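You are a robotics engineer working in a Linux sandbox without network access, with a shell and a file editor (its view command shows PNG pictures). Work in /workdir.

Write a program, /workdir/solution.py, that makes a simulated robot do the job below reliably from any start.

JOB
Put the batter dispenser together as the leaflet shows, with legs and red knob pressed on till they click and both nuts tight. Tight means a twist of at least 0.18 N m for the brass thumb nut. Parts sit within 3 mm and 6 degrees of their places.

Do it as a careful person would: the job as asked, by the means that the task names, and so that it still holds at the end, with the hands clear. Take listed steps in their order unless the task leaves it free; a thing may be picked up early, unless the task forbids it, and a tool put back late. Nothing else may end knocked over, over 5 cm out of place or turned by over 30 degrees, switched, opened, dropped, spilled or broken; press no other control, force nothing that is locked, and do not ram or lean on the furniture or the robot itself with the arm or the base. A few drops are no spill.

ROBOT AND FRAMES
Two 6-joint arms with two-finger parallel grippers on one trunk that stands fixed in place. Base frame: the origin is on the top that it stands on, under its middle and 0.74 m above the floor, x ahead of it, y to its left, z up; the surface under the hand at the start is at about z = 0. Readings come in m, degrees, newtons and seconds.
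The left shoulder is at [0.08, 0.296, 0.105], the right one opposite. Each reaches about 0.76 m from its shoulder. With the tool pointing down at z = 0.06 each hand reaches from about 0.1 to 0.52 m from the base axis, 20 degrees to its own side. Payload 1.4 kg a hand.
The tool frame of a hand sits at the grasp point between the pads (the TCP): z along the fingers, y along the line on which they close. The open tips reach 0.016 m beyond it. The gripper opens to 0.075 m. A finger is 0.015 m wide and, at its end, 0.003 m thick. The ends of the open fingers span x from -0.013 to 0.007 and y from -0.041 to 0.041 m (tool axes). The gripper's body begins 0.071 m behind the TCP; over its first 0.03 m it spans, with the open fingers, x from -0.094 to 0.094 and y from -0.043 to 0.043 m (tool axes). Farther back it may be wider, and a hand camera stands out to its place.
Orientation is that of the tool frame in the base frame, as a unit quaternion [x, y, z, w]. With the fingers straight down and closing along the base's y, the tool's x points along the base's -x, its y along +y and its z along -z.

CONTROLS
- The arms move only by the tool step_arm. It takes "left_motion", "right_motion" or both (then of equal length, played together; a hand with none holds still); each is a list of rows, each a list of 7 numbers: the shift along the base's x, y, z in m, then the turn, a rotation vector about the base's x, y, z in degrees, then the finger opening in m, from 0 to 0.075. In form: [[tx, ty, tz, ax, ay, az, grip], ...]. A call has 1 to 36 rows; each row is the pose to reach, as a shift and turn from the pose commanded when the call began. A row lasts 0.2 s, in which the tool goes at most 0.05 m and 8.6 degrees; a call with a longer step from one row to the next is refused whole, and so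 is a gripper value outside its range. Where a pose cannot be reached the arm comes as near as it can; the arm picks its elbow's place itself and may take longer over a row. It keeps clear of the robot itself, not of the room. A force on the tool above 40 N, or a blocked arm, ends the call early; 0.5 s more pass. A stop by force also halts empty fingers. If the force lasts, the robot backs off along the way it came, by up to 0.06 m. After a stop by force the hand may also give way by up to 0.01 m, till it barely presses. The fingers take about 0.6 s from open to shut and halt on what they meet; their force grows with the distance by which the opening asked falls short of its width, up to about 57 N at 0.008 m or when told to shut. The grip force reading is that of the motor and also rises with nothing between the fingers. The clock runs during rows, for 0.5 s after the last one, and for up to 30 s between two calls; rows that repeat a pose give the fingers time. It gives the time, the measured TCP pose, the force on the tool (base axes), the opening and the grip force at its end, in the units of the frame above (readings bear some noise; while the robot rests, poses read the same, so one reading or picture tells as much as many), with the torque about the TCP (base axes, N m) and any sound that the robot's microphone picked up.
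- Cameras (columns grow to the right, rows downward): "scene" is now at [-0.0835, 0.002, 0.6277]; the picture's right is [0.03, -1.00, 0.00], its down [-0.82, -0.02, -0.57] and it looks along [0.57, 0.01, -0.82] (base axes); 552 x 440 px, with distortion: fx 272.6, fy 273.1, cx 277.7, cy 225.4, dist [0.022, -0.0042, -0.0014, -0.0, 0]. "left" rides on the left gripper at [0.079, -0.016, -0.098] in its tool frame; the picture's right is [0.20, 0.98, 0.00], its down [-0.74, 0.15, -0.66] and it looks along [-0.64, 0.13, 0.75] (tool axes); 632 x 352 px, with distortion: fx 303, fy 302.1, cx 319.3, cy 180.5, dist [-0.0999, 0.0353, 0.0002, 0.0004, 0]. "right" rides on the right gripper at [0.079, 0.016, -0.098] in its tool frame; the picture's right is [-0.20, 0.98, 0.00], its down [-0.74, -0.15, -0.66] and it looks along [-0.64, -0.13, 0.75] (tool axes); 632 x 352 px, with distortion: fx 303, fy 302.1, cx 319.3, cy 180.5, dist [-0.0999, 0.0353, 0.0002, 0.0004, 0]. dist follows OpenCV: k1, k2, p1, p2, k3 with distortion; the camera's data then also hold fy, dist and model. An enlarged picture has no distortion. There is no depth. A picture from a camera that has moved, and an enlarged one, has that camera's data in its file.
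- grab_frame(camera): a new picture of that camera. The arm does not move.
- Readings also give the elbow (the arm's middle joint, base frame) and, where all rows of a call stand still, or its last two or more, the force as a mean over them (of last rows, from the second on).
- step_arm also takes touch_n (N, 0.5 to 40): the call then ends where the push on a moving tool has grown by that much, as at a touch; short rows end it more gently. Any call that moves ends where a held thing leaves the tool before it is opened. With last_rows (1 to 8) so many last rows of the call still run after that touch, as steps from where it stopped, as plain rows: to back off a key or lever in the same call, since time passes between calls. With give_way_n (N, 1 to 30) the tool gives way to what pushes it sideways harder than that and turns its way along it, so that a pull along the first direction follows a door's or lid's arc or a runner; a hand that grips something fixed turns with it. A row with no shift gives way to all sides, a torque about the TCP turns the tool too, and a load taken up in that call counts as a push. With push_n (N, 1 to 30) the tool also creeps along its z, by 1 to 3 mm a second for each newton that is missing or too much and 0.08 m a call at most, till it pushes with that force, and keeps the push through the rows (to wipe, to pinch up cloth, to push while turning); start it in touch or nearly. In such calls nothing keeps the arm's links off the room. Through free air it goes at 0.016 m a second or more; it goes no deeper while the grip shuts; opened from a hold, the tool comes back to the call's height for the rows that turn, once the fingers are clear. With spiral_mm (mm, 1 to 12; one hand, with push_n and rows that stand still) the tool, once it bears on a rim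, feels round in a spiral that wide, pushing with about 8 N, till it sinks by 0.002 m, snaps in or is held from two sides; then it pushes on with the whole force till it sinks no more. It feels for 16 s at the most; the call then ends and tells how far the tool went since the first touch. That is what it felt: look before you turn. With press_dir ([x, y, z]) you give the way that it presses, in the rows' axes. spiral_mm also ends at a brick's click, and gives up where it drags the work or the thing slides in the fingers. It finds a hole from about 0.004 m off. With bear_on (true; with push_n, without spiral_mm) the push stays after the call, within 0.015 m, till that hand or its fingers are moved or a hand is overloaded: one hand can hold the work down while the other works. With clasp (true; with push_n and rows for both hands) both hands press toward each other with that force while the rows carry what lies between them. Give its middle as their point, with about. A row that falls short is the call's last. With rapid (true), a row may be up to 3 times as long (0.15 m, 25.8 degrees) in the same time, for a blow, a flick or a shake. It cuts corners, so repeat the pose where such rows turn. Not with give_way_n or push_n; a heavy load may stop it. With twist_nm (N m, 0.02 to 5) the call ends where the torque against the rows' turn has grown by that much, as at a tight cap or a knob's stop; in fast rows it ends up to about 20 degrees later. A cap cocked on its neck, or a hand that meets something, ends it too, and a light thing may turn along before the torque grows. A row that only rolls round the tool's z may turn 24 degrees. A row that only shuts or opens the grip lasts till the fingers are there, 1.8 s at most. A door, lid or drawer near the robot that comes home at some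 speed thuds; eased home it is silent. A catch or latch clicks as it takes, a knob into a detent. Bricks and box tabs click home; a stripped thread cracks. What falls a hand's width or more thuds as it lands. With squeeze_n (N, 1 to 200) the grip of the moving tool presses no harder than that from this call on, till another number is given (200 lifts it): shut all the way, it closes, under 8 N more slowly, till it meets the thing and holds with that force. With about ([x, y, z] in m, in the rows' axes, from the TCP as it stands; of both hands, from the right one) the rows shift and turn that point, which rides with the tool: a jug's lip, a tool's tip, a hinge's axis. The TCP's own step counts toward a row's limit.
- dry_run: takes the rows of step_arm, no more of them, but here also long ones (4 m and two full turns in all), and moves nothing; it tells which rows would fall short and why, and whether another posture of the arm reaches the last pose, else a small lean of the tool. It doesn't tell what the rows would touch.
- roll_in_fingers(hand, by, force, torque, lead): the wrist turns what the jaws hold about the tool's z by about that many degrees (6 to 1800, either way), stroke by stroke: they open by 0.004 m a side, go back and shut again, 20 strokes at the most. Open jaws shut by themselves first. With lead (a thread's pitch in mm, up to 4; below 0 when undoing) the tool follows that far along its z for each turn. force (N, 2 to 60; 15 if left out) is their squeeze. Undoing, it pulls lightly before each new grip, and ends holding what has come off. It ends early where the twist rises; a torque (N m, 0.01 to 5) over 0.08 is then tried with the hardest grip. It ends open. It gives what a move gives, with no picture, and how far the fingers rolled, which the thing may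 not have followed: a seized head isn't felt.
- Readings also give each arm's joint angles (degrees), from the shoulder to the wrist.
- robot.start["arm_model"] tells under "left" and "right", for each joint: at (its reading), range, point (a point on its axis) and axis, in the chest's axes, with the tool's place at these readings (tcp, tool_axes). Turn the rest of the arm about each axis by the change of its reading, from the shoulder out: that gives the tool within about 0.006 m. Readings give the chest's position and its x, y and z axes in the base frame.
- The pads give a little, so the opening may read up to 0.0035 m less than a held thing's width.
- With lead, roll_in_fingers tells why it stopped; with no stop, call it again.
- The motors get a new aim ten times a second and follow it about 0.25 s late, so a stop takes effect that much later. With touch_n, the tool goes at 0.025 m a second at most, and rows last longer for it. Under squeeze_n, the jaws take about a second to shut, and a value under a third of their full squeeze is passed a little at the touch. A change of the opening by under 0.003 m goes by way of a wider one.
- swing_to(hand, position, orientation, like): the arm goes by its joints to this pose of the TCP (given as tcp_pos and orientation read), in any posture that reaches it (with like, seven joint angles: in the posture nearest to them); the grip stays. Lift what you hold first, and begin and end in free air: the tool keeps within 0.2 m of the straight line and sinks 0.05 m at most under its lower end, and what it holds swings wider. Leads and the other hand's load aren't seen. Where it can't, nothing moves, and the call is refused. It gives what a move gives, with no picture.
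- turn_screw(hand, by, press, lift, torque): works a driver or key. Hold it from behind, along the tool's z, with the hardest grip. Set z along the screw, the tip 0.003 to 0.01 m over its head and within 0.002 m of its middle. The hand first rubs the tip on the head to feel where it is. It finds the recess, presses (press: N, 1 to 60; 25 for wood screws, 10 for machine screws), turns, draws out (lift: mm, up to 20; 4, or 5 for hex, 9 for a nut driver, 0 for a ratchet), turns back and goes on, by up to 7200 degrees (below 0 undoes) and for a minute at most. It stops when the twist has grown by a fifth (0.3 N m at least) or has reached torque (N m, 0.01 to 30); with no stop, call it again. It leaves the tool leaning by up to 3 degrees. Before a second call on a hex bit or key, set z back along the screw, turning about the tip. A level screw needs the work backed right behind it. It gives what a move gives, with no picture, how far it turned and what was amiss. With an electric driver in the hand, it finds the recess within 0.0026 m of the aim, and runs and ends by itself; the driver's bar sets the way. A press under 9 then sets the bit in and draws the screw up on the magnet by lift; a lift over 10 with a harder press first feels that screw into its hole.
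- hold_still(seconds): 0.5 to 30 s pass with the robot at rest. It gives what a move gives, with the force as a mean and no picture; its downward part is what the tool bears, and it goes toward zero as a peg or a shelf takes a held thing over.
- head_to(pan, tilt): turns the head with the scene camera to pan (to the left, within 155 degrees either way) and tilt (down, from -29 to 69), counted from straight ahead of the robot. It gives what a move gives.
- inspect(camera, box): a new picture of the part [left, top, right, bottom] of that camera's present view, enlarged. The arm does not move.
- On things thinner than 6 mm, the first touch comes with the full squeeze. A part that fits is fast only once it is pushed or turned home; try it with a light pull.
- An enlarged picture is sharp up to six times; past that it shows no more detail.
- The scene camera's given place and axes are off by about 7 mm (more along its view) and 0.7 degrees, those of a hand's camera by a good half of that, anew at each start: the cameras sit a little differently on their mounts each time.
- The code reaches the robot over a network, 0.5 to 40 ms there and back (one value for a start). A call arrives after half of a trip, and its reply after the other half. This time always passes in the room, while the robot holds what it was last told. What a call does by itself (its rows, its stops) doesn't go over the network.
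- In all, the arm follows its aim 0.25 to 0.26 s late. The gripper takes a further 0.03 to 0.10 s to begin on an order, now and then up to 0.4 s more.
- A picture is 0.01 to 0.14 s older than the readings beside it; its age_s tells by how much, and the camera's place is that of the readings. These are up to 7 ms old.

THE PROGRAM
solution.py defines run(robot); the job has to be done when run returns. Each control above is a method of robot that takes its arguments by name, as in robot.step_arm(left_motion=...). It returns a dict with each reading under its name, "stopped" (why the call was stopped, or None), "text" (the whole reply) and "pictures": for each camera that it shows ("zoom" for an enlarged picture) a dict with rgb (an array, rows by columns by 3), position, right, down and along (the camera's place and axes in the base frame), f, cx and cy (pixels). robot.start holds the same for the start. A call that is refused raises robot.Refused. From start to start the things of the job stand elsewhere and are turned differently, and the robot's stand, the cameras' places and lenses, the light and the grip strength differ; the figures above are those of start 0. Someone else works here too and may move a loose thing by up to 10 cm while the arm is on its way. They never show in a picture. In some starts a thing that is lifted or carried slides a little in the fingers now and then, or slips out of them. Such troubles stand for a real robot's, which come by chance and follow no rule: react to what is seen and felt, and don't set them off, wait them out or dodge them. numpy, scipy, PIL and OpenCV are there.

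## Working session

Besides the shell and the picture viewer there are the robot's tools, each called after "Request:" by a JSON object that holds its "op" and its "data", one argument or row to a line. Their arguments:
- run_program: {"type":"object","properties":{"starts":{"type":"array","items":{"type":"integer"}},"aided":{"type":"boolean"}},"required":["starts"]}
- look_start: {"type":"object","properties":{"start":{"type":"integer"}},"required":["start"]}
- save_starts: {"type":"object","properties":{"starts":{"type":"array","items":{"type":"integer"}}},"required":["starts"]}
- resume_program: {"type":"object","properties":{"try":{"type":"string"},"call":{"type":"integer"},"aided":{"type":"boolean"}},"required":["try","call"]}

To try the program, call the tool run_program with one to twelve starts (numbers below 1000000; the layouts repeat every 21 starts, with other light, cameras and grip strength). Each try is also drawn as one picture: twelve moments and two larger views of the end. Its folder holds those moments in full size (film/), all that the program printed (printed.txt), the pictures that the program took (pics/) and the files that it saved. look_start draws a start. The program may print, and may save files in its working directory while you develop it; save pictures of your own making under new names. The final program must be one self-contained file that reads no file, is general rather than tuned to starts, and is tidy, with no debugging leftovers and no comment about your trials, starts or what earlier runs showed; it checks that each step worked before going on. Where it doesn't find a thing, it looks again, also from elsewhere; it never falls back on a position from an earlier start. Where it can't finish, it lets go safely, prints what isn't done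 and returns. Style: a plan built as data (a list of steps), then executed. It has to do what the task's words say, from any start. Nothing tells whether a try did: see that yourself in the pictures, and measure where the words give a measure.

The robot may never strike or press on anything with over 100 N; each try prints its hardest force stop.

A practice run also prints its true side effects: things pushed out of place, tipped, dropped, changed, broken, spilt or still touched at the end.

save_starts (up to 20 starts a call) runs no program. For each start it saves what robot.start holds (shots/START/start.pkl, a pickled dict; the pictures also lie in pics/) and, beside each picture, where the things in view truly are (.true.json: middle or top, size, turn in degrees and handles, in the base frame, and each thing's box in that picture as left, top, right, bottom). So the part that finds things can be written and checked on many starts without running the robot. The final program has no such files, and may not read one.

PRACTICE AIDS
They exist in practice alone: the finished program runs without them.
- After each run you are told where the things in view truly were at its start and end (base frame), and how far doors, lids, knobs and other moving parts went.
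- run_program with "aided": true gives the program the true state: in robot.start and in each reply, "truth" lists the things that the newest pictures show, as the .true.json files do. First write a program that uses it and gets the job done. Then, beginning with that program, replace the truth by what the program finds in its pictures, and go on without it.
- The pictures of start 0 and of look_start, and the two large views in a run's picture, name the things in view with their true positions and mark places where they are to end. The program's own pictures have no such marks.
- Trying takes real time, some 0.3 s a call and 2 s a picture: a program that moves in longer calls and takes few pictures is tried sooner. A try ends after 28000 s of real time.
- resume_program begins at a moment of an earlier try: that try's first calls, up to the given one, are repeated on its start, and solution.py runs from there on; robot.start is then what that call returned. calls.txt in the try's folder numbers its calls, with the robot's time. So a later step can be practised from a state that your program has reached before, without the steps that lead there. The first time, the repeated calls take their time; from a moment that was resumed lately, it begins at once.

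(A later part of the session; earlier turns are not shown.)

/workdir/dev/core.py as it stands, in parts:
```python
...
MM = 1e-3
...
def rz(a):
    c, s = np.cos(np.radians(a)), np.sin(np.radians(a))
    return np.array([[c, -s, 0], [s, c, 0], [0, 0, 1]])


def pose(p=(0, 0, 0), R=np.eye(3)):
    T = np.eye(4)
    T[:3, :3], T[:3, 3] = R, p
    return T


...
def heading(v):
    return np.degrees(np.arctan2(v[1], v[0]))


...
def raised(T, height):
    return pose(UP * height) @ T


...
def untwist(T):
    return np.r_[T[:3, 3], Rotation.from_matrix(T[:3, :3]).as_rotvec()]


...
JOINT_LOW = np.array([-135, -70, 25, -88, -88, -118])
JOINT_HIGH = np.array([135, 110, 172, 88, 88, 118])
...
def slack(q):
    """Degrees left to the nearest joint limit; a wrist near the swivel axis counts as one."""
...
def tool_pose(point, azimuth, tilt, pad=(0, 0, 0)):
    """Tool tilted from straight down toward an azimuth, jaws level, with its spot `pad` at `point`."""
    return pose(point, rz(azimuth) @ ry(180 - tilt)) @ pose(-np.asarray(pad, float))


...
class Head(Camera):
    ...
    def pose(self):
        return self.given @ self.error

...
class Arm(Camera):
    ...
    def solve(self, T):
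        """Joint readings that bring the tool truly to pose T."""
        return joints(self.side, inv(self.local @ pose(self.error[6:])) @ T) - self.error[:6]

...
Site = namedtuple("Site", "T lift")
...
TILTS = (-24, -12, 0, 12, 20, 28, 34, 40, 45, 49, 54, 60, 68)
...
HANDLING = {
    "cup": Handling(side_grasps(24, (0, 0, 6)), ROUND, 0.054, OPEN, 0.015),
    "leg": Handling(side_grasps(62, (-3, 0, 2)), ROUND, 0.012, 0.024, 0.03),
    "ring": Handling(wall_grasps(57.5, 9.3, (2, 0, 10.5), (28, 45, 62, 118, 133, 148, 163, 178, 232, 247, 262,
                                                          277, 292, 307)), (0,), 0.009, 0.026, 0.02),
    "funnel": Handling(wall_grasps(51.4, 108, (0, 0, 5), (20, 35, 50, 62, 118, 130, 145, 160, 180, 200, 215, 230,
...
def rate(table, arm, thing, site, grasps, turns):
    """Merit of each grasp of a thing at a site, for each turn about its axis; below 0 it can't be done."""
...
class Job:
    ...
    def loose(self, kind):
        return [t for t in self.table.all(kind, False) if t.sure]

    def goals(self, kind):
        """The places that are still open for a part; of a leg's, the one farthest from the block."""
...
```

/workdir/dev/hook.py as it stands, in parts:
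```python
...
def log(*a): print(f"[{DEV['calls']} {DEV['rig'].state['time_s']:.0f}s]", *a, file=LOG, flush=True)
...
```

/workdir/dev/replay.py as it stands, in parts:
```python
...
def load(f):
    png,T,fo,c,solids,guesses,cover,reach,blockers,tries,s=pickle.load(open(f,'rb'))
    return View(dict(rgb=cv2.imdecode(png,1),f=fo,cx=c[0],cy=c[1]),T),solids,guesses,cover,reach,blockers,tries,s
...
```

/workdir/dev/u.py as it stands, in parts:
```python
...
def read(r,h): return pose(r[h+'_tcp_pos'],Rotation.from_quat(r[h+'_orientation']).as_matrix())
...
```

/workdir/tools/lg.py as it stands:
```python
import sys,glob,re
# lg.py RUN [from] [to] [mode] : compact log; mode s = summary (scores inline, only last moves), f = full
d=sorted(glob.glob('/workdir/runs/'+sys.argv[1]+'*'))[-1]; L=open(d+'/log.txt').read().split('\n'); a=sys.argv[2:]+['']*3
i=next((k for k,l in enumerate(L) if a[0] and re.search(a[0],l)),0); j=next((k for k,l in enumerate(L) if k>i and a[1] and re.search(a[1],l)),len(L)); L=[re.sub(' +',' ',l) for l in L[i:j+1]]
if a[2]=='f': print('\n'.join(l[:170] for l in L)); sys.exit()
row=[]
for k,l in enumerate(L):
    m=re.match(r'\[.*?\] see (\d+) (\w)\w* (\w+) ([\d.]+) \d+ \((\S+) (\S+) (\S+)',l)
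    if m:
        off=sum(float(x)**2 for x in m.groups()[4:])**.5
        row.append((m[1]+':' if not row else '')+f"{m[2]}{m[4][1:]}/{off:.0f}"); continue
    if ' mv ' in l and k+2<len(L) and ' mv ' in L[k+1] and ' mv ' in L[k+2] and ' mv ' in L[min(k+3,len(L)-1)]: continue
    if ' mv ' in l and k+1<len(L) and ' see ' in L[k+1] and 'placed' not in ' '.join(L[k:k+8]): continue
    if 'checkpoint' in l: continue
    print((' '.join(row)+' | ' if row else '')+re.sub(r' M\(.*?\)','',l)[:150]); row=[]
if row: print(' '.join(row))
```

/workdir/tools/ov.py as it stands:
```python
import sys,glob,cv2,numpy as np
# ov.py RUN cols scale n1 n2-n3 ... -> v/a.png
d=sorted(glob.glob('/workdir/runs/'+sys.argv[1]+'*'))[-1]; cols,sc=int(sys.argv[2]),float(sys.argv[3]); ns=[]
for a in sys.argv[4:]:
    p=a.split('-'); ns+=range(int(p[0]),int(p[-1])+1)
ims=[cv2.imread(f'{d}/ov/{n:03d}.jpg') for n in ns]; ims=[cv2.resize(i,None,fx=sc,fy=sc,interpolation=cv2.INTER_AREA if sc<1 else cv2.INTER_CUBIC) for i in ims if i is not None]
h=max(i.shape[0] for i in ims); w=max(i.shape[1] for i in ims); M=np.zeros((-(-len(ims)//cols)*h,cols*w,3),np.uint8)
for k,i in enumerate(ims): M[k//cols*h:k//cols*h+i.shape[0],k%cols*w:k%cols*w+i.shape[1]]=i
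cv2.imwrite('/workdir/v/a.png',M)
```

View /workdir/v/a.png

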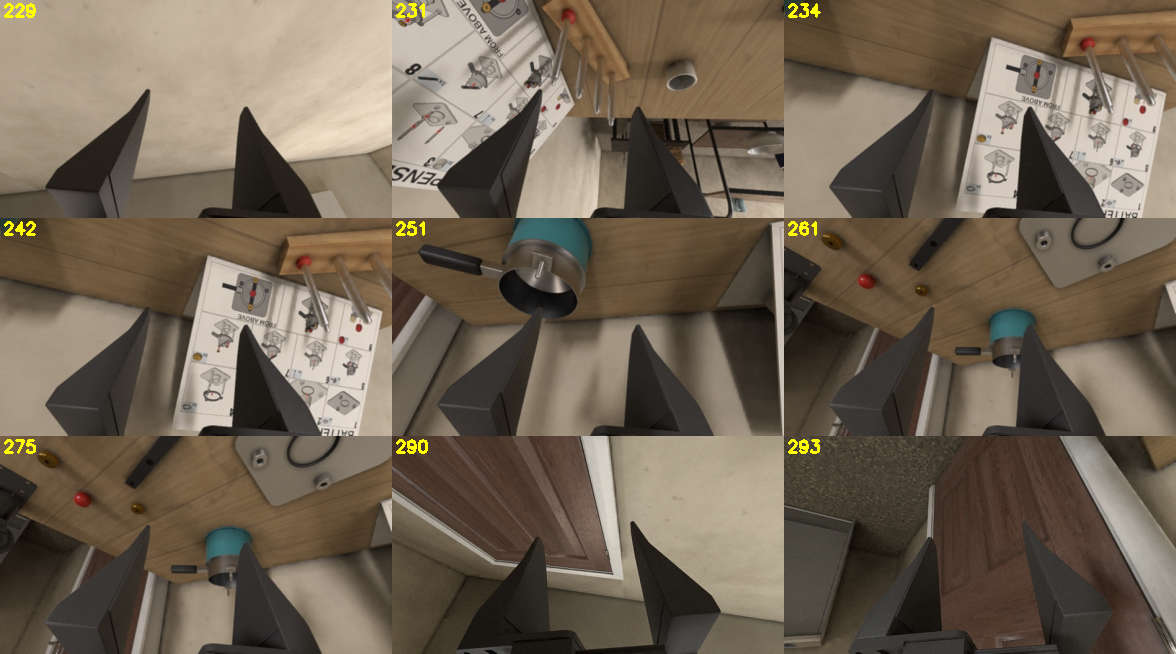

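```bash
cd /workdir/dev && cat replay.py; cat > t1.py <<'EOF'
from u import *
import core
def ld(p):
    job=pickle.load(open('/workdir/runs/'+p+'.pkl','rb'))[0]; return job
for r in ('031_start19','031_start24'):
    job=ld(r+'/fail'); tb=job.table
    print(r,[(t.kind,(t.T[:3,3]*1e3).round().tolist(),round(heading(t.T[:3,0])),t.sure) for t in tb.things if not t.fitted])
    bar=job.loose('bar')[0]; goal=job.goals('bar')[0]; print('goal',goal[:3,3],heading(goal[:3,0]))
    H=HANDLING['bar']
    for arm in job.rig.arms:
        print(arm.name,arm.error, len(arm.barred), 'local',untwist(arm.local))
        for nm,s in (('pick',Site(bar.T,.015)),('goal',Site(goal,.056))):
            m=rate(tb,arm,bar,s,H.grasps,H.turns).max(1).reshape(3,-1)
            print(' ',nm,' | '.join(' '.join(f'{v:.1f}' if v>0 else '.' for v in row) for row in m))
print(TILTS)
EOF
python3 t1.py; cd ..; python3 tools/lg.py 031_start24 "STEP 2" "STEP 3" | cut -c1-400;  python3 tools/lg.py 031_start24 "STEP 6" "STEP 7" | cut -c1-400
```

```text
from u import *
# replay.py RUNGLOB [n...] : refit saved locate calls, report changes
def load(f):
    png,T,fo,c,solids,guesses,cover,reach,blockers,tries,s=pickle.load(open(f,'rb'))
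    return View(dict(rgb=cv2.imdecode(png,1),f=fo,cx=c[0],cy=c[1]),T),solids,guesses,cover,reach,blockers,tries,s
if __name__=='__main__':
  for d in sorted(glob.glob('/workdir/runs/'+sys.argv[1]+'*')):
    out=[]
    for f in sorted(glob.glob(d+'/ov/*.pkl')):
        n=int(f[-7:-4])
        if sys.argv[2:] and str(n) not in sys.argv[2:]: continue
        v,solids,g,cover,reach,b,tries,s=load(f); r=v.locate(solids,g,cover,reach,b,tries)
        c=pose(np.mean([x.centre for x in solids],0)); dd=between(s.T@c,r.T@c)
        out.append(f"{n}:{s.score:.2f}>{r.score:.2f}({norm(dd[:3])*1e3:.1f})") if norm(dd[:3])>.0007 or abs(s.score-r.score)>.03 else 0
    print(d[-12:],' '.join(out))
031_start19 [('block', [411.0, 383.0, 0.0], -81, True), ('leaflet', [616.0, 434.0, 0.0], -92, True), ('rest', [433.0, -161.0, 0.0], -1, np.True_), ('bar', [544.0, 114.0, 0.0], 73, True), ('nut', [185.0, -142.0, 0.0], 0, True), ('nut', [47.0, -129.0, 0.0], 0, True), ('knob', [112.0, -163.0, 0.0], 0, True)]
goal [0.39 0.13 0.18] -92.98573973251949
left [-0.67 -0.27  0.67  0.05 -2.03  1.88 -0.   -0.02  0.  ] 0 local [-0.   -0.   -0.    0.   -0.    0.01]
  pick . . . . . . . . . . . . . | . . . . . . . . . . . . . | . . . . . . . . . . . . .
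  goal . . . . . . . . . . . . . | . . . . . . . . . . . . . | . . . . . . . . . . . . .
right [-0.81 -0.29 -0.   -2.64  0.65 -2.37 -0.02 -0.01 -0.  ] 0 local [-0.    0.    0.   -0.01  0.01 -0.  ]
  pick . . . . . . . . . 0.4 . . . | . . . . . . . . . . . . . | . . . . . . . . . . . . .
  goal . . . . . . . . . . 1.0 1.0 0.9 | . . . . . . . . . . . 0.9 0.9 | . . . . . . . . . . . 0.8 0.9
031_start24 [('block', [451.0, 40.0, -0.0], -96, True), ('leaflet', [639.0, 134.0, 0.0], -90, True), ('rest', [456.0, -443.0, 0.0], 0, np.True_), ('bar', [248.0, -22.0, 0.0], 135, True), ('nut', [157.0, -497.0, 0.0], 0, True), ('knob', [282.0, -649.0, 0.0], 0, True), ('nut', [118.0, -366.0, 0.0], 0, True)]
goal [ 0.42 -0.22  0.18] -77.43552474654324
left [-0.07  0.1   0.96  1.27 -0.38 -1.94  0.01  0.   -0.  ] 0 local [-0.    0.    0.    0.    0.01 -0.  ]
  pick . 0.2 1.2 1.3 1.2 1.2 1.1 1.1 1.0 0.4 . . . | . . 1.1 1.2 1.2 1.2 1.1 1.1 1.0 0.4 . . . | . . 0.2 1.2 1.2 1.2 1.1 1.1 1.0 0.4 . . .
  goal . . . . . . . . . . . 0.1 0.9 | . . . . . . . . . . . . 0.9 | . . . . . . . . . . . . .
right [-0.76 -0.4  -0.23  3.17 -0.74 -0.81  0.02  0.   -0.  ] 0 local [-0.   -0.   -0.    0.   -0.01  0.01]
  pick 1.1 1.1 1.2 1.2 1.1 0.9 1.0 1.0 0.0 . . . . | 1.0 1.1 1.2 1.2 1.2 1.1 1.1 1.0 1.0 0.4 . . . | 1.0 1.1 1.2 1.2 1.2 1.2 1.1 1.0 1.0 0.4 . . .
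  goal . . . . . . . . . . . . . | . . . . . . . . . . . . . | . . . . . . . . . . . . .
(-24, -12, 0, 12, 20, 28, 34, 40, 45, 49, 54, 60, 68)
[99 159s] STEP 2 clear the room round the base
[99 159s] PUTBY bar
[99 159s] HOLD bar 0.77 left 45 [180, 180] (185 -270 0)
051:l.72/4 l.69/1 l.65/1 l.55/0 | [118 192s] picked F(2.8 -1.9 0.1) a-r(1.2 0.2 0.2) w18.6 off (0.2 0.0 -0.1 0.0 -0.1 0.0)
[123 204s] put by True (248 -22 0)
055:l.50/5 | [141 236s] STEP 3 press in leg 1
[251 422s] STEP 6 lay the ring on the legs
[252 422s] HOLD ring 1.17 right 20 [0, 0] (191 -29 0)
104:r.59/12 r.47/1 r.45/2 | [261 442s] MISS ring
[261 442s] SETBACK the ring is not where it was
107:s.04/5 s.04/46 s.09/39 s.04/35 s.08/4 s.02/45 s.63/26 | [272 461s] HOLD ring 1.17 right 20 [0, 0] (195 -42 0)
114:r.56/5 r.47/1 | [277 476s] MISS ring
[277 476s] SETBACK the ring is not where it was
116:s.08/49 s.05/35 s.04/22 s.03/41 s.06/37 s.12/18 s.63/26 | [287 494s] HOLD ring 1.17 right 20 [0, 0] (195 -42 0)
123:r.57/5 r.47/2 | [292 508s] MISS ring
[292 508s] SETBACK the ring is not where it was
125:s.08/49 s.04/22 s.04/17 s.04/43 s.06/38 s.11/11 s.63/26 | [302 526s] HOLD ring 1.17 right 20 [0, 0] (195 -42 0)
132:r.56/5 r.47/1 r.47/2 r.49/0 | [317 554s] picked F(-0.7 -0.2 -1.2) a-r(1.5 3.7 5.2) w7.7 off (0.4 0.0 -0.2 -0.0 0.3 -0.0)
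136:l.62/2 r.55/2 s.56/1 l.49/2 r.57/1 s.66/1 | [323 565s] measured True (-0.9 1.9 30.1 -0.7 0.4 3.6) slid (-2.3 -0.2 1.0 -0.9 -0.8 -3.1) local (-0.5 1.8 -2.4 -0.3 -0.1 0.2)
[324 573s] mv 4 (0.8 0.8 25.1 0.3 0.1 1.0) F(1.1 1.0 0.5) a-r(-0.0 -0.8 -1.5) w7.7
142:l.63/0 r.62/0 s.57/1 l.51/1 r.56/1 s.65/1 | [328 574s] measured True (-0.1 0.8 17.3 0.1 0.2 0.0) slid (-0.1 -0.0 -0.1 -0.0 0.0 -0.0) local (-0.7 1.7 -2.4 -0.2 -0.1 0.3)
[329 582s] mv 3 (-0.6 -0.1 14.9 0.4 0.2 -0.2) F(4.1 2.1 1.4) a-r(0.1 -1.4 1.9) w7.7
[330 583s] mv 3 (-0.1 -0.7 14.8 -0.1 -0.3 -0.4) F(2.2 1.0 1.6) a-r(-0.1 -0.9 1.2) w7.7
[331 584s] mv 5 (1.0 -0.5 8.4 0.0 -0.5 -0.4) F(0.8 1.2 1.5) a-r(-1.1 -1.0 -1.3) w7.7
[331 584s] entered True -3.6
[332 586s] mv 5 (0.5 -0.6 0.1 0.1 -0.7 -0.4) F(3.3 0.8 3.6) a-r(-0.5 -0.9 -3.5) w7.7
148:l.65/0 r.66/1 s.58/1 l.54/1 r.56/1 s.65/1 | [336 587s] measured True (0.5 -0.5 0.6 -0.2 -0.7 -0.3) slid (-0.1 -0.0 -0.2 0.1 0.1 -0.0) local (-0.5 1.0 -2.8 -0.3 -0.2 0.2)
154:l.66/0 r.70/1 s.59/0 l.55/1 r.61/1 s.58/1 | [341 597s] placed (0.1 -0.4 -0.0 -0.2 -0.3 -0.3)
[341 597s] STEP 7 hang the funnel in the ring
```

```bash
cd /workdir/dev && cat > t2.py <<'EOF'
from u import *
def ld(p): return pickle.load(open('/workdir/runs/'+p+'.pkl','rb'))[0]
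for r in ('031_start19','031_start24'):
    job=ld(r+'/fail'); tb=job.table; goal=job.goals('bar')[0]
    for arm in job.rig.arms:
        for turn in (0,180):
          for x in (-55,-25,0,40):
            row=[]
            for tilt in (28,40,49,60,68):
                g=tool_pose(np.array([x,0,9])*MM,0,tilt,np.array((2,0,10.5))*MM); at=goal@pose(R=rz(turn))@g
                qs=[arm.solve(P) for P in (at,raised(at,.056))]
                q=min(qs,key=slack); s=slack(q)
                row.append(f"{s:4.0f}"+('' if np.isnan(q[0]) else f"j{np.minimum(q-JOINT_LOW,JOINT_HIGH-q).argmin()}"))
            if any(float(c[:4])>-8 for c in row): print(r,arm.name,turn,x,row)
EOF
python3 t2.py; python3 -c "
import pickle; s=pickle.load(open('/workdir/shots/0/start.pkl','rb')); print([j['range'] for j in s['arm_model']['left']['joints']] if 'joints' in s['arm_model']['left'] else s['arm_model']['left'])"; cd ..; python3 tools/ov.py 031_start24 3 0.62 104-106 133-135
```

```text
031_start19 left 0 40 [' -19j3', '  -8j3', '  -2j3', '   4j3', '   7j3']
031_start19 right 180 -55 [' -99', ' -99', '   5j2', '  38j2', '  40j4']
031_start19 right 180 -25 [' -99', ' -99', ' -99', '  31j2', '  43j4']
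031_start19 right 180 0 [' -99', ' -99', ' -99', '  22j2', '  42j2']
031_start19 right 180 40 [' -99', ' -99', ' -99', '  -4j2', '  30j2']
031_start24 left 0 -55 [' -99', ' -99', ' -99', '  24j2', '  43j2']
031_start24 left 0 -25 [' -99', ' -99', ' -99', '   4j2', '  32j2']
031_start24 left 0 0 [' -99', ' -99', ' -99', ' -99', '  20j2']
{'at': [11.91, 25.64, 0.0, 72.15, 83.27, 89.73, 11.92], 'range': [[-148.0, 173.0], [-88.0, 118.0], [0.0, 0.0], [2.0, 175.0], [-88.0, 88.0], [2.0, 178.0], [-118.0, 118.0]], 'point': [[0.06, 0.3, -0.0409], [0.0796, 0.2958, 0.0], [0.0796, 0.2958, 0.0], [0.1913, 0.2723, 0.238], [0.4368, 0.2205, 0.2643], [0.4741, 0.2127, 0.1896], [0.4348, 0.2208, 0.155]], 'axis': [[0.0, 0.0, -1.0], [0.2063, 0.9785, 0.0], [0.0, 0.0, 0.0], [0.2063, 0.9785, 0.0], [0.2063, 0.9785, 0.0], [0.9783, -0.2063, -0.0185], [0.0191, 0.0008, 0.9998]], 'slides': [False, False, False, False, False, False, False], 'tcp': [0.3883, 0.2207, 0.0249], 'tool_axes': [[-0.9998, -0.0004, 0.0191], [-0.0004, 1.0, -0.0008], [-0.0191, -0.0008, -0.9998]]}
```

View /workdir/v/a.png

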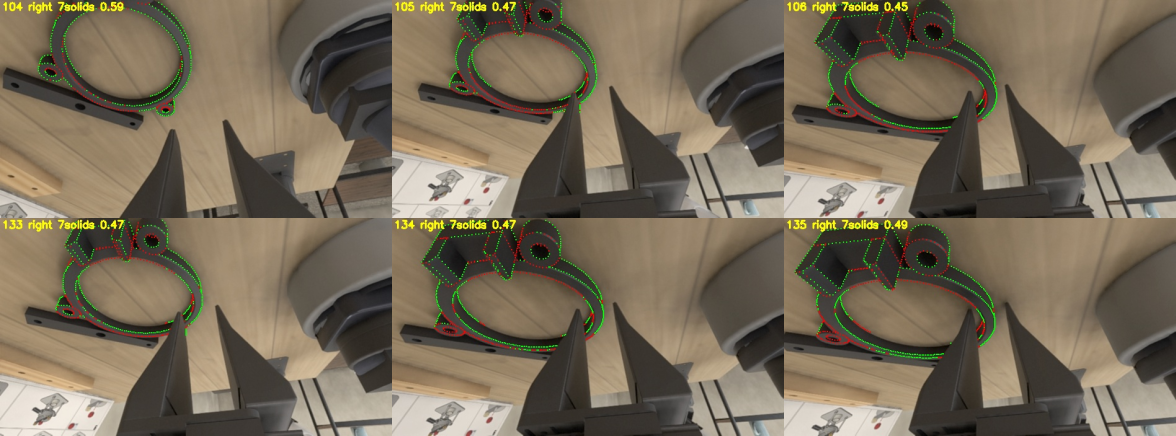

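```bash
cd /workdir && for d in runs/029_start* runs/031_start*; do python3 - $d <<'EOF'
import sys,re
L=open(sys.argv[1]+'/log.txt').read().split('\n'); on=False; out=[]
for l in L:
    if 'HOLD ring' in l: on=True; out.append('|')
    elif 'picked' in l or 'SETBACK' in l:
        if on: out.append('ok' if 'picked' in l else 'X')
        on=False
    elif on:
        m=re.search(r'see (\d+) (left|right) \w+ ([\d.]+) \d+ \((.*)\)',l)
        if m: v=list(map(float,m[4].split())); out.append(f"{m[3][1:]}/{(v[0]**2+v[1]**2+v[2]**2)**.5:.0f}/{v[5]:.0f}")
print(sys.argv[1][5:],' '.join(out))
EOF
done; python3 tools/lg.py 031_start11 "STEP 6" "STEP 7" | cut -c1-300
```

```text
029_start0 | .64/5/0 .02/1/-0 X | .64/6/0 .64/1/-0 .57/1/0 .55/0/-0 ok
029_start1 | .63/3/0 .59/1/-0 .54/0/-0 .51/0/0 ok
029_start2 | .62/6/-0 .59/1/-0 .54/1/0 .49/0/-0 ok
029_start3 
029_start4 | .65/6/-0 .60/2/0 .55/1/0 .54/1/0 ok
029_start5 | .61/7/-0 .56/3/0 .50/1/0 .48/1/0 ok
029_start6 | .67/3/-0 .62/1/-0 .57/0/0 .55/0/-0 ok
029_start7 | .52/4/-0 .55/1/0 .54/0/-0 .53/1/-0 ok
029_start8 | .43/3/0 .41/2/0 .42/3/-0 .01/0/0 X | .68/6/-0 .61/4/0 .60/0/0 .60/0/0 X | .67/6/-0 .61/4/0 .60/0/-0 .60/0/0 X | .68/6/-1 .60/4/0 .60/0/-0 .60/0/0 X
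029_start9 | .69/10/0 .64/1/-0 .53/1/-0 .51/0/-0 ok
031_start10 | .64/3/0 .59/1/-0 .52/0/-0 .52/0/0 ok
031_start11 | .65/3/0 .63/1/-0 .59/0/-0 .56/1/0 ok | .62/3/0 .59/0/-0 .56/0/-0 .55/0/-0 ok
031_start12 | .66/6/-0 .68/1/0 .62/1/-0 .60/0/0 ok
031_start14 | .64/3/-0 .62/1/-0 .56/0/-0 .53/0/0 ok
031_start15 | .63/7/0 .60/2/-0 .52/1/0 .51/0/-0 ok
031_start17 | .52/6/-0 .51/2/0 .49/1/-0 .49/0/0 ok
031_start18 | .65/3/-0 .61/1/0 .56/1/0 .54/0/0 ok
031_start19 | .71/1/-0 .69/1/-0 .62/1/0 .56/1/0 ok
031_start20 
031_start24 | .59/12/-2 .47/1/-0 .45/2/0 X | .56/5/-0 .47/1/-0 X | .57/5/-0 .47/2/0 X | .56/5/-0 .47/1/-0 .47/2/0 .49/0/0 ok
031_start25 | .59/5/-0 .55/1/0 .50/1/0 .49/1/-0 ok
031_start30 | .74/7/-0 .62/1/-0 .53/0/-0 .50/0/-0 ok
[230 386s] STEP 6 lay the ring on the legs
[231 386s] HOLD ring 1.16 right 20 [0, 0] (213 178 0)
114:r.65/3 r.63/1 r.59/0 r.56/1 | [245 411s] picked F(-0.1 -0.6 -2.2) a-r(1.9 1.8 8.9) w8.2 off (0.4 0.0 -0.9 0.0 -0.0 0.0)
[247 415s] reply step_arm stopped in row 10 (right hand): the held thing left the tool; the commanded pose is now the measured one {'stopped in row 10
[247 415s] SETBACK stopped in row 10 (right hand): the held thing left the tool; the commanded pose is now the measured one
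118:s.68/2 | [249 415s] HOLD ring 1.15 right 28 [0, 0] (265 161 0)
119:r.62/3 r.59/0 r.56/0 r.55/0 | [267 444s] picked F(-0.5 -0.4 -3.0) a-r(4.5 4.9 8.5) w7.8 off (-0.6 0.0 0.2 0.0 -0.1 -0.0)
123:l.55/2 r.62/3 s.68/1 l.55/1 r.54/0 s.61/0 | [273 454s] measured True (-8.9 1.1 35.4 -0.3 0.5 0.8) slid (-1.0 -0.2 0.1 -0.1 -0.1 -0.2) local (-2.6 2.0 -0.7 -0.3 -0.1 0.1)
[274 462s] mv 3 (-0.0 0.3 31.8 -0.3 0.2 0.1) F(-2.6 -0.1 -0.5) a-r(1.5 0.9 0.1) w7.8
[275 464s] mv 4 (1.8 0.6 19.3 -0.2 0.3 -0.0) F(2.5 2.7 0.6) a-r(-0.5 0.1 4.5) w7.8
129:l.53/0 r.65/1 s.70/1 l.55/1 r.55/0 s.60/0 | [279 465s] measured True (-0.6 -2.2 20.0 -0.0 -0.0 -0.1) slid (-0.1 -0.0 0.1 -0.1 0.0 -0.1) local (-1.7 1.3 -1.0 -0.3 -0.1 -0.0)
[281 474s] mv 3 (1.5 -0.4 13.6 -0.0 -0.1 -0.1) F(-1.8 -1.0 -0.3) a-r(-2.1 1.7 2.3) w7.8
[282 475s] mv 3 (0.5 0.1 12.7 0.0 0.1 0.0) F(1.6 0.4 -0.3) a-r(-2.6 1.6 3.2) w7.8
[283 476s] mv 4 (0.3 1.0 5.3 -0.0 0.1 0.0) F(3.2 2.1 1.0) a-r(-2.4 0.7 3.9) w7.8
[283 476s] entered True -6.7
[284 477s] mv 4 (0.4 1.6 0.7 0.2 -0.2 -0.1) F(1.9 1.7 1.9) a-r(-2.4 0.1 1.4) w7.8
135:l.56/0 r.67/0 s.69/1 l.51/0 r.54/0 s.61/0 | [288 478s] measured True (-0.7 -0.1 0.6 -0.0 -0.1 -0.0) slid (-0.0 -0.0 0.1 0.0 0.0 -0.1) local (-1.8 1.0 -0.9 -0.3 -0.2 0.0)
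141:l.56/0 r.62/1 s.68/1 l.52/1 r.57/0 s.60/0 | [293 488s] placed (-0.6 -0.2 0.3 -0.0 -0.1 -0.1)
[293 488s] STEP 7 hang the funnel in the ring
```

```bash
cd /workdir && python3 tools/lg.py 031_start18 "STEP 0" "STEP 2" | cut -c1-600;  python3 tools/lg.py 031_start18 "STEP 9" "STEP 10" | cut -c1-300; python3 tools/lg.py 031_start25 "STEP 7" "STEP 8" | cut -c1-200
```

```text
[0 0s] STEP 0 find the base and calibrate the arms
001:s.71/16 s.62/70 s.89/48 s.74/50 s.68/19 s.64/5 s.88/4 s.88/4 s.70/10 s.59/6 s.54/8 l.40/6 l.52/6 l.80/29 l.35/5 l.28/1 l.59/12 l.35/4 l.27/2 l.70/8 l.38/6 l.49/6 l.73/3 l.36/5 l.49/7 l.66/7 l.31/5 l.50/7 l.75/10 l.39/6 l.35/3 l.66/6 s.72/1 | [62 78s] SETBACK the left hand's camera doesn't find its fingers and the base
034:l.38/6 l.51/6 l.81/30 l.38/5 l.50/7 l.62/10 l.38/6 l.51/6 l.71/6 l.39/6 l.49/6 l.73/3 l.38/6 l.49/7 l.71/8 l.35/6 l.50/6 l.75/9 l.40/6 l.36/3 l.66/6 s.71/1 | [108 136s] SETBACK the left hand's camera doesn't find its fingers and the base
056:l.40/6 l.52/6 l.79/29 l.37/5 l.29/1 l.63/10 l.40/6 l.52/6 l.70/8 l.73/2 l.72/1 l.73/1 l.66/1 s.71/1 r.63/2 r.54/0 r.67/28 r.68/3 r.64/4 r.66/2 r.62/2 r.69/3 r.65/3 s.71/1 | [158 209s] STEP 1 set the cup into its seat
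[159 209s] HOLD cup 1.22 left 12 [340, 70] (289 193 0)
080:l.89/0 l.89/1 l.83/1 l.83/1 | [175 233s] picked F(0.4 0.2 -1.5) a-r(2.4 -0.6 3.9) w52.5 off (0.5 0.0 0.9 0.0 0.1 -0.0)
084:r.72/1 l.75/2 s.65/1 r.57/1 l.72/1 s.66/1 | [181 242s] measured True (-1.5 3.1 30.5 0.5 0.6 0.6) slid (-0.0 -0.1 -0.3 -0.1 0.2 0.0) local (1.5 -0.1 0.7 0.2 0.1 0.2)
[182 245s] mv 3 (1.6 -1.3 24.7 0.1 -0.0 0.1) F(6.5 -1.6 1.3) a-r(-1.0 1.5 0.5) w52.5
[183 246s] mv 3 (0.5 1.1 15.5 0.3 -0.1 0.2) F(6.3 -3.1 0.5) a-r(-1.4 0.5 2.0) w52.5
090:r.70/1 l.73/1 s.65/1 r.57/0 l.70/1 s.69/1 | [187 248s] measured True (-0.6 0.1 14.1 0.0 0.1 0.1) slid (-0.1 -0.0 0.1 0.0 -0.1 -0.0) local (1.8 1.0 0.7 0.2 0.2 0.4)
[189 252s] mv 3 (-0.5 -0.7 7.7 -0.2 -0.0 -0.1) F(-1.9 0.4 -1.9) a-r(0.3 2.4 1.2) w52.5
[190 254s] mv 3 (0.0 0.1 7.8 -0.1 -0.0 -0.1) F(-1.6 -0.3 -1.0) a-r(0.3 2.3 1.1) w52.5
[191 255s] mv 5 (0.6 -0.5 1.8 -0.2 -0.2 0.0) F(0.1 -0.7 0.3) a-r(-0.1 2.8 -1.6) w52.5
[191 255s] entered True -3.2
[192 256s] mv 3 (0.5 0.3 0.2 -0.2 -0.2 -0.1) F(-0.6 -0.2 2.2) a-r(-0.0 1.9 -3.8) w52.5
096:r.65/0 l.67/0 s.70/1 r.48/1 l.63/1 s.63/1 | [196 257s] measured True (0.0 -1.4 0.4 -0.4 -0.4 -0.3) slid (-0.1 0.1 0.1 -0.1 -0.2 0.0) local (1.8 0.9 0.8 0.1 0.2 0.3)
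102:r.66/0 l.70/1 s.64/1 r.70/0 l.80/1 s.72/1 | [201 263s] placed (-0.2 -1.1 0.2 0.0 -0.2 -0.0)
[201 263s] STEP 2 clear the room round the base
[448 707s] STEP 9 lay the bar over plunger and studs
[449 707s] HOLD bar 1.00 left 34 [180, 0] (177 106 0)
240:l.92/2 l.81/1 | [457 730s] reply step_arm None {'left hand out of reach, approached as far as the arm can': "row 4 (row 4: the arm would meet the robot's body; short 
[457 730s] SETBACK left hand out of reach, approached as far as the arm can
[458 730s] PUTBY bar
[458 730s] HOLD bar 1.23 left 12 [180, 0] (176 106 0)
242:l.91/2 l.90/1 l.87/1 l.78/1 | [471 748s] picked F(-0.5 -0.8 -1.1) a-r(1.3 -0.1 3.0) w18.6 off (1.0 0.0 0.0 -0.0 0.1 -0.0)
[476 761s] put by True (239 239 0)
[477 761s] HOLD bar 1.09 left 34 [180, 0] (239 239 0)
246:l.69/2 l.70/1 l.65/0 l.61/0 | [492 781s] picked F(-0.8 2.0 -2.4) a-r(1.0 -2.1 4.1) w18.6 off (-0.2 0.0 -1.1 0.0 -0.0 0.0)
250:r.59/2 l.71/2 s.60/2 r.82/1 l.67/0 s.46/1 | [498 794s] measured True (-2.6 2.6 52.6 1.0 -0.4 0.4) slid (0.2 0.1 0.5 0.0 -0.2 0.0) local (-0.7 -1.0 1.0 0.1 0.2 -0.0)
[499 801s] mv 3 (-0.6 -0.7 50.0 0.3 0.0 -0.1) F(-4.4 3.2 -6.5) a-r(0.3 0.4 -0.4) w18.6
256:r.58/0 l.73/0 s.60/2 r.82/0 l.65/0 s.50/1 | [503 802s] measured True (1.9 -0.1 45.5 0.3 0.1 0.0) slid (-0.1 0.0 0.1 -0.0 0.0 0.0) local (-0.8 -0.7 1.0 0.1 0.3 -0.0)
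[506 812s] mv 3 (-0.6 -1.0 40.5 -0.3 -0.1 -0.2) F(0.7 -0.1 0.9) a-r(-0.9 0.7 1.0) w18.6
[507 814s] mv 3 (-0.1 -0.7 39.7 -0.2 -0.1 -0.1) F(-3.9 3.4 -5.6) a-r(-0.7 1.3 1.9) w18.6
[508 815s] mv 5 (0.9 -0.8 32.3 -0.1 0.2 0.0) F(1.4 -0.8 0.1) a-r(-1.9 1.5 1.4) w18.6
[508 815s] entered True -5.7
262:r.60/0 l.67/1 s.56/2 r.77/0 l.63/0 s.55/0 | [511 815s] measured True (1.7 -0.3 32.1 -0.1 0.2 -0.0) slid (0.1 0.1 0.0 -0.1 0.0 -0.0) local (-0.0 -0.3 0.6 0.0 0.4 -0.0)
[512 822s] mv 3 (-0.2 1.0 26.9 0.0 0.0 0.0) F(1.2 -1.2 0.4) a-r(-1.6 0.5 1.2) w18.6
[513 824s] mv 3 (-0.2 0.3 25.3 0.0 0.0 0.0) F(1.2 0.0 0.2) a-r(-1.3 0.2 1.0) w18.6
[514 825s] mv 5 (-0.9 -0.3 17.1 -0.1 -0.0 -0.1) F(1.4 -0.9 1.7) a-r(-0.7 0.7 0.9) w18.6
[514 825s] entered True -5.9
[515 827s] mv 7 (-0.3 -1.2 0.6 -0.3 -0.5 -0.1) F(4.7 -1.8 3.7) a-r(-1.2 1.5 -1.4) w18.6
268:r.57/1 l.67/1 s.56/2 r.51/1 l.42/1 s.72/0 | [519 828s] measured True (-0.0 -0.6 0.8 -0.3 -0.5 -0.2) slid (0.7 -0.0 -0.2 -0.2 0.3 -0.0) local (0.4 0.2 0.2 -0.1 -0.1 0.0)
274:r.61/0 l.65/1 s.55/2 r.55/1 l.48/0 s.46/1 | [524 838s] placed (0.3 -0.4 -0.2 0.8 -0.2 -0.0)
[524 838s] STEP 10 set nut 1 on its stud
[249 420s] STEP 7 hang the funnel in the ring
[250 420s] PUTBY funnel
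[250 420s] HOLD funnel 1.11 right 28 [0, 0] (522 -155 0)
137:r.67/9 r.66/3 r.63/1 r.63/0 | [267 462s] picked F(-7.4 -3.1 -9.7) a-r(3.6 2.1 12.0) w3.6 off (-0.1 0.0 -0.6 0.0 -0.1 -0.0)
141:l.63/8 r.72/5 s.72/3 l.39/2 r.51/1 s.53/0 | [273 471s] measured True (-9.7 1.9 80.3 -0.3 2.9 1.3) slid (-1.2 0.8 0.6 -0.9 0.2 -1.9) local (1.3 1.9 3.6 0.5 -0.4 -0.0)
[274 479s] mv 10 (-5.4 -0.6 28.3 -0.0 1.3 0.3) F(2.4 0.9 -1.9) a-r(2.5 0.7 6.0) w3.6
[275 480s] mv 3 (-2.1 -1.1 26.5 -0.3 0.1 0.3) F(-2.2 -1.0 -4.5) a-r(4.4 1.4 6.6) w3.6
147:l.63/1 r.69/2 s.69/3 l.47/1 r.54/1 s.55/0 | [279 481s] measured True (1.8 -0.8 25.7 0.3 -0.4 0.1) slid (-0.1 0.1 0.2 0.0 0.0 -0.0) local (2.0 0.8 3.0 0.7 -0.4 0.0)
[280 488s] mv 3 (2.1 0.9 20.0 0.4 -0.4 -0.1) F(-2.6 -0.1 -2.8) a-r(2.5 1.3 2.1) w3.6
[281 490s] mv 3 (-0.3 0.1 16.2 0.1 0.0 -0.0) F(4.5 1.1 -1.7) a-r(2.8 1.5 2.8) w3.6
[282 491s] mv 4 (-0.3 -0.5 9.0 0.1 0.0 -0.2) F(8.3 3.4 0.1) a-r(2.7 1.9 2.9) w3.6
[282 491s] entered True -6.0
[283 493s] mv 5 (-0.7 0.7 -0.3 0.1 -0.2 -0.0) F(-1.0 0.0 -2.8) a-r(3.7 0.8 1.4) w3.6
153:l.72/1 r.88/1 s.70/3 l.60/0 r.60/0 s.60/1 | [287 494s] measured True (0.8 -0.3 0.8 0.3 -0.6 0.0) slid (-0.4 -0.4 -0.0 0.1 -0.1 -0.2) local (3.2 0.1 3.4 0.7 -0.2 -0.0)
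159:l.70/0 r.50/4 s.74/3 l.63/1 r.68/3 s.60/3 | [292 502s] placed (-0.3 -0.1 0.1 0.1 0.2 -0.1)
[292 502s] MISS funnel
[292 502s] SETBACK the funnel is not where it was
[292 502s] put by True (517 -159 0)
165:s.69/42 s.64/23 | [295 502s] HOLD funnel 0.98 right 54 [0, 0] (518 -156 0)
[297 521s] reply step_arm None {'right hand out of reach, approached as far as the arm can': 'row 15 (row 15: joint 4 at its end (1 is at the shoulder
[297 521s] SETBACK right hand out of reach, approached as far as the arm can
[298 521s] HOLD funnel 0.76 right 60 [0, 0] (518 -156 0)
167:r.61/9 r.57/1 r.53/0 r.53/1 | [316 548s] picked F(3.0 2.8 -0.6) a-r(2.3 -5.0 17.7) w4.2 off (2.9 0.0 2.3 -0.0 -0.1 0.0)
171:l.48/3 r.42/6 s.63/2 l.45/3 r.52/4 s.54/1 | [322 562s] measured True (-14.8 -20.4 54.4 -5.4 4.4 -3.3) slid (2.0 4.8 1.1 0.2 -1.1 2.1) local (-6.5 0.3 -2.0 -1.0 0.1 -0.7)
[323 571s] mv 6 (-2.7 -1.7 31.2 -0.7 0.3 0.1) F(5.7 5.1 -0.2) a-r(0.6 -0.3 2.6) w4.2
[324 572s] mv 3 (1.1 -1.2 28.5 -0.4 0.0 -0.1) F(0.4 1.5 -2.7) a-r(-0.5 0.1 0.9) w4.2
177:l.45/0 r.35/1 s.63/2 l.49/1 s.57/2 | [328 573s] measured True (2.0 0.7 21.5 0.2 0.2 -0.1) slid (-0.0 0.3 -0.2 -0.1 0.0 0.1) local (-6.0 -0.3 -1.6 -1.1 0.3 -0.7)
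[332 585s] mv 3 (1.3 -0.5 19.5 0.2 -0.2 -0.1) F(7.5 5.9 0.1) a-r(-2.6 1.3 3.6) w4.0
[333 586s] mv 3 (-2.3 -0.2 18.3 -0.1 0.3 -0.0) F(-0.3 0.1 -3.5) a-r(-1.0 1.3 4.6) w4.0
[334 588s] mv 5 (-2.2 0.2 9.5 -0.2 0.4 -0.1) F(0.6 0.7 -3.1) a-r(-1.3 0.6 3.9) w4.0
[334 588s] entered True -5.5
[335 589s] mv 5 (-1.8 0.7 0.7 0.1 0.3 -0.2) F(3.0 1.3 -1.1) a-r(-1.2 0.8 1.5) w4.0
182:l.44/1 r.34/1 s.63/2 l.53/1 s.60/2 | [339 590s] measured True (-0.3 1.3 0.9 0.6 0.4 0.0) slid (-0.1 -0.1 0.1 -0.2 -0.1 -0.2) local (-5.9 -1.0 -1.7 -1.0 0.2 -0.7)
187:l.50/0 r.26/1 s.57/2 l.55/0 s.69/2 | [344 600s] placed (0.3 0.4 0.2 -0.1 0.1 0.0)
[344 600s] STEP 8 stand the plunger in the funnel
```

```bash
cd /workdir && grep -h "out of reach" runs/031_start25/log.txt runs/031_start18/log.txt | cut -c1-420; python3 tools/lg.py 031_start30 "put by" "picked" f | cut -c1-200; python3 tools/lg.py 031_start10 "STEP 11" "STEP 12" | cut -c1-130 | head -40; python3 tools/ov.py 031_start18 3 0.62 12 13 15 16 25 26
```

```text
[297 521s]    reply step_arm None {'right hand out of reach, approached as far as the arm can': 'row 15 (row 15: joint 4 at its end (1 is at the shoulder); short by 0.006 m and 3.0 degrees)'}
[297 521s] SETBACK right hand out of reach, approached as far as the arm can
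[457 730s]    reply step_arm None {'left hand out of reach, approached as far as the arm can': "row 4 (row 4: the arm would meet the robot's body; short by 0.003 m and 0.0 degrees)"}
[457 730s] SETBACK left hand out of reach, approached as far as the arm can
[286 487s] put by True (574 -241 -0)
[288 487s] see 147 scene 2solids 0.69 237 (41.2 -26.1 1.1 0.0 -0.0 0.0)
[289 487s] see 148 scene funnel 0.73 18 (0.8 0.8 0.6 -0.1 0.0 -0.0)
[289 487s] HOLD funnel 1.10 right 34 [0, 0] (577 -227 0)
[293 504s] see 149 right 8solids 0.42 270 (-1.8 -8.4 -5.6 -0.1 0.2 -0.6)
[295 510s] see 150 right 8solids 0.43 527 (-1.4 -0.4 -0.0 -0.3 0.3 0.0)
[298 513s] see 151 right 8solids 0.47 544 (2.7 -5.1 -0.4 -0.2 0.5 -0.1)
[301 517s] see 152 right 8solids 0.35 495 (1.5 -0.5 0.0 -0.2 0.6 0.1)
[301 517s] SETBACK something is in the right hand's way
[302 517s] HOLD funnel 0.98 right 60 [0, 0] (576 -242 0)
[306 523s] see 153 right 8solids 0.51 375 (6.3 -0.6 -5.3 -0.4 0.6 -1.3)
[308 528s] see 154 right 8solids 0.52 279 (-1.8 0.2 0.5 -0.6 0.1 -2.3)
[311 532s] see 155 right 8solids 0.42 320 (0.2 -0.5 0.1 -0.1 -0.0 -0.2)
[314 535s] see 156 right 8solids 0.47 362 (1.1 -0.7 0.7 0.2 0.4 -0.0)
[318 542s] picked F(-0.4 0.7 -3.9) M(-0.10 0.11 -0.05) a-r(10.0 0.3 27.7) w5.1 off (0.3 0.0 -0.6 0.0 -0.1 -0.0)
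[472 843s] STEP 11 tighten nut 1
[473 843s] SWING right 102.0 45
267:r.56/3 r.62/1 r.66/0 r.66/0 r.61/4 r.68/5 | [491 882s] stroke False F(-1.2 -2.9 0.4) a-r(-0.5 -0.4 -7.1) w24.6
273:r.63/1 | [496 893s] stroke False F(-3.2 -5.9 0.7) a-r(0.9 -1.5 -7.2) w24.6
274:r.65/2 | [502 905s] stroke False F(-2.5 -6.2 -0.2) a-r(0.2 -1.4 -6.1) w24.6
275:r.65/2 | [508 918s] stroke False F(-0.3 0.9 2.2) a-r(-0.0 -0.9 -7.3) w24.6
276:r.62/3 | [514 929s] stroke False F(-0.1 -1.2 0.2) a-r(-2.0 -0.9 -5.3) w24.6
277:r.62/1 | [519 940s] stroke False F(-2.4 -5.3 0.5) a-r(-1.2 -1.5 -6.8) w24.6
278:r.63/1 | [525 952s] stroke False F(-2.1 -5.4 -0.8) a-r(-0.5 -1.3 -5.5) w24.3
279:r.61/1 | [530 963s] stroke False F(0.1 -2.4 -0.1) a-r(0.0 -1.7 -5.5) w24.6
280:r.64/1 | [536 975s] stroke False F(-1.5 -3.7 -0.3) a-r(0.4 -1.7 -6.0) w24.6
281:r.58/0 | [541 985s] stroke False F(-2.6 -6.3 0.1) a-r(0.5 -2.1 -5.5) w24.9
282:r.61/2 | [547 997s] stroke False F(-0.1 -3.0 0.4) a-r(-0.2 -2.3 -5.2) w24.6
283:r.63/1 | [552 1008s] stroke False F(-2.8 -5.9 0.0) a-r(0.6 -1.4 -6.0) w24.6
284:r.61/1 | [557 1018s] stroke False F(-1.7 -2.8 0.1) a-r(0.4 -1.5 -6.1) w24.3
285:r.64/1 | [563 1031s] stroke False F(-3.2 -6.3 -0.7) a-r(1.0 -1.9 -7.2) w24.9
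286:r.65/1 | [568 1042s] stroke False F(-0.9 -2.4 0.2) a-r(-0.5 -1.1 -5.9) w24.6
287:r.64/1 | [574 1054s] stroke False F(-0.8 -1.2 -0.5) a-r(-0.5 -1.2 -6.9) w24.6
288:r.64/1 | [579 1065s] stroke False F(-0.6 -1.6 0.1) a-r(-0.8 -0.5 -7.1) w24.3
289:r.62/1 | [584 1075s] stroke False F(0.2 0.5 0.8) a-r(-0.5 -0.6 -5.6) w24.9
290:r.63/2 | [590 1087s] stroke False F(-0.7 -1.8 1.3) a-r(-0.3 0.0 -6.1) w24.6
291:r.61/1 | [595 1098s] stroke False F(1.3 6.1 5.9) a-r(-1.2 -0.3 -7.9) w24.6
292:r.58/1 | [600 1109s] stroke False F(-2.2 -7.1 0.5) a-r(-1.5 0.1 -5.3) w24.3
293:r.62/3 | [606 1122s] reply step_arm stopped in row 12 (right hand): the torque grew by the amount asked; the commanded pose is
[606 1122s] stroke True F(0.6 1.7 1.0) a-r(0.0 0.0 0.0) w24.6
294:r.32/7 | [611 1129s] SETBACK the fingers have missed the nut
[614 1132s] SWING right 102.0 45
295:r.55/6 r.60/2 r.62/1 r.61/0 r.62/3 r.63/4 | [633 1158s] reply step_arm stopped in row 3 (right hand): the torque grew by the a
[633 1158s] stroke True F(-2.0 -1.3 -0.4) a-r(0.0 0.0 0.0) w24.3
301:r.61/1 | [638 1163s] reply step_arm stopped in row 3 (right hand): the torque grew by the amount asked; the commanded pose is 
[638 1163s] stroke True F(-2.5 -1.1 -0.3) a-r(0.0 0.0 0.0) w24.3
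302:l.44/1 r.51/7 s.40/5 l.60/2 r.59/0 s.70/1 | [645 1171s] placed (-0.5 -0.7 -1.2 0.1 -0.1 0.0)
[645 1171s] STEP 12 set nut 2 on its stud
```

View /workdir/v/a.png

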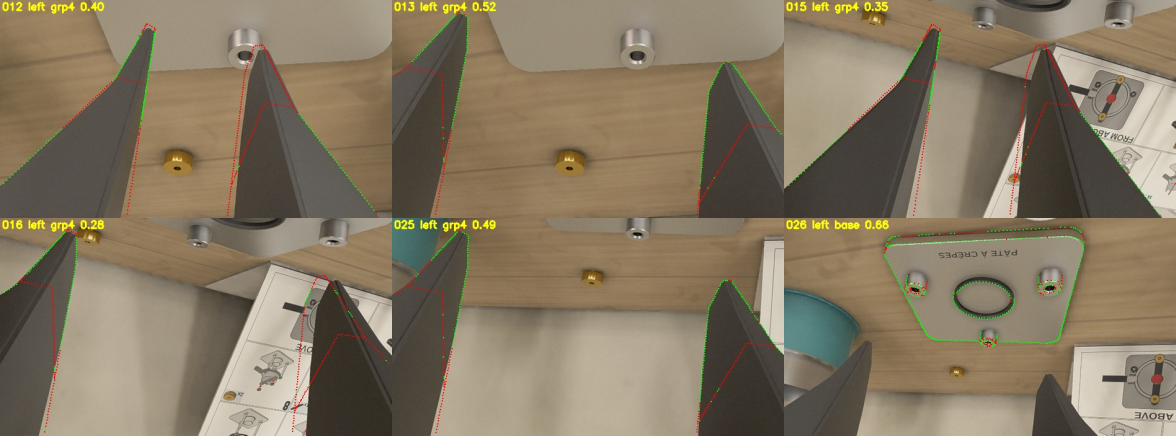

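```bash
cd /workdir && python3 tools/ov.py 031_start30 3 0.62 147-152 153 156 && cp v/a.png v/b.png && python3 tools/ov.py 031_start10 3 0.62 292-294 302-304
```

```text
(no output)
```

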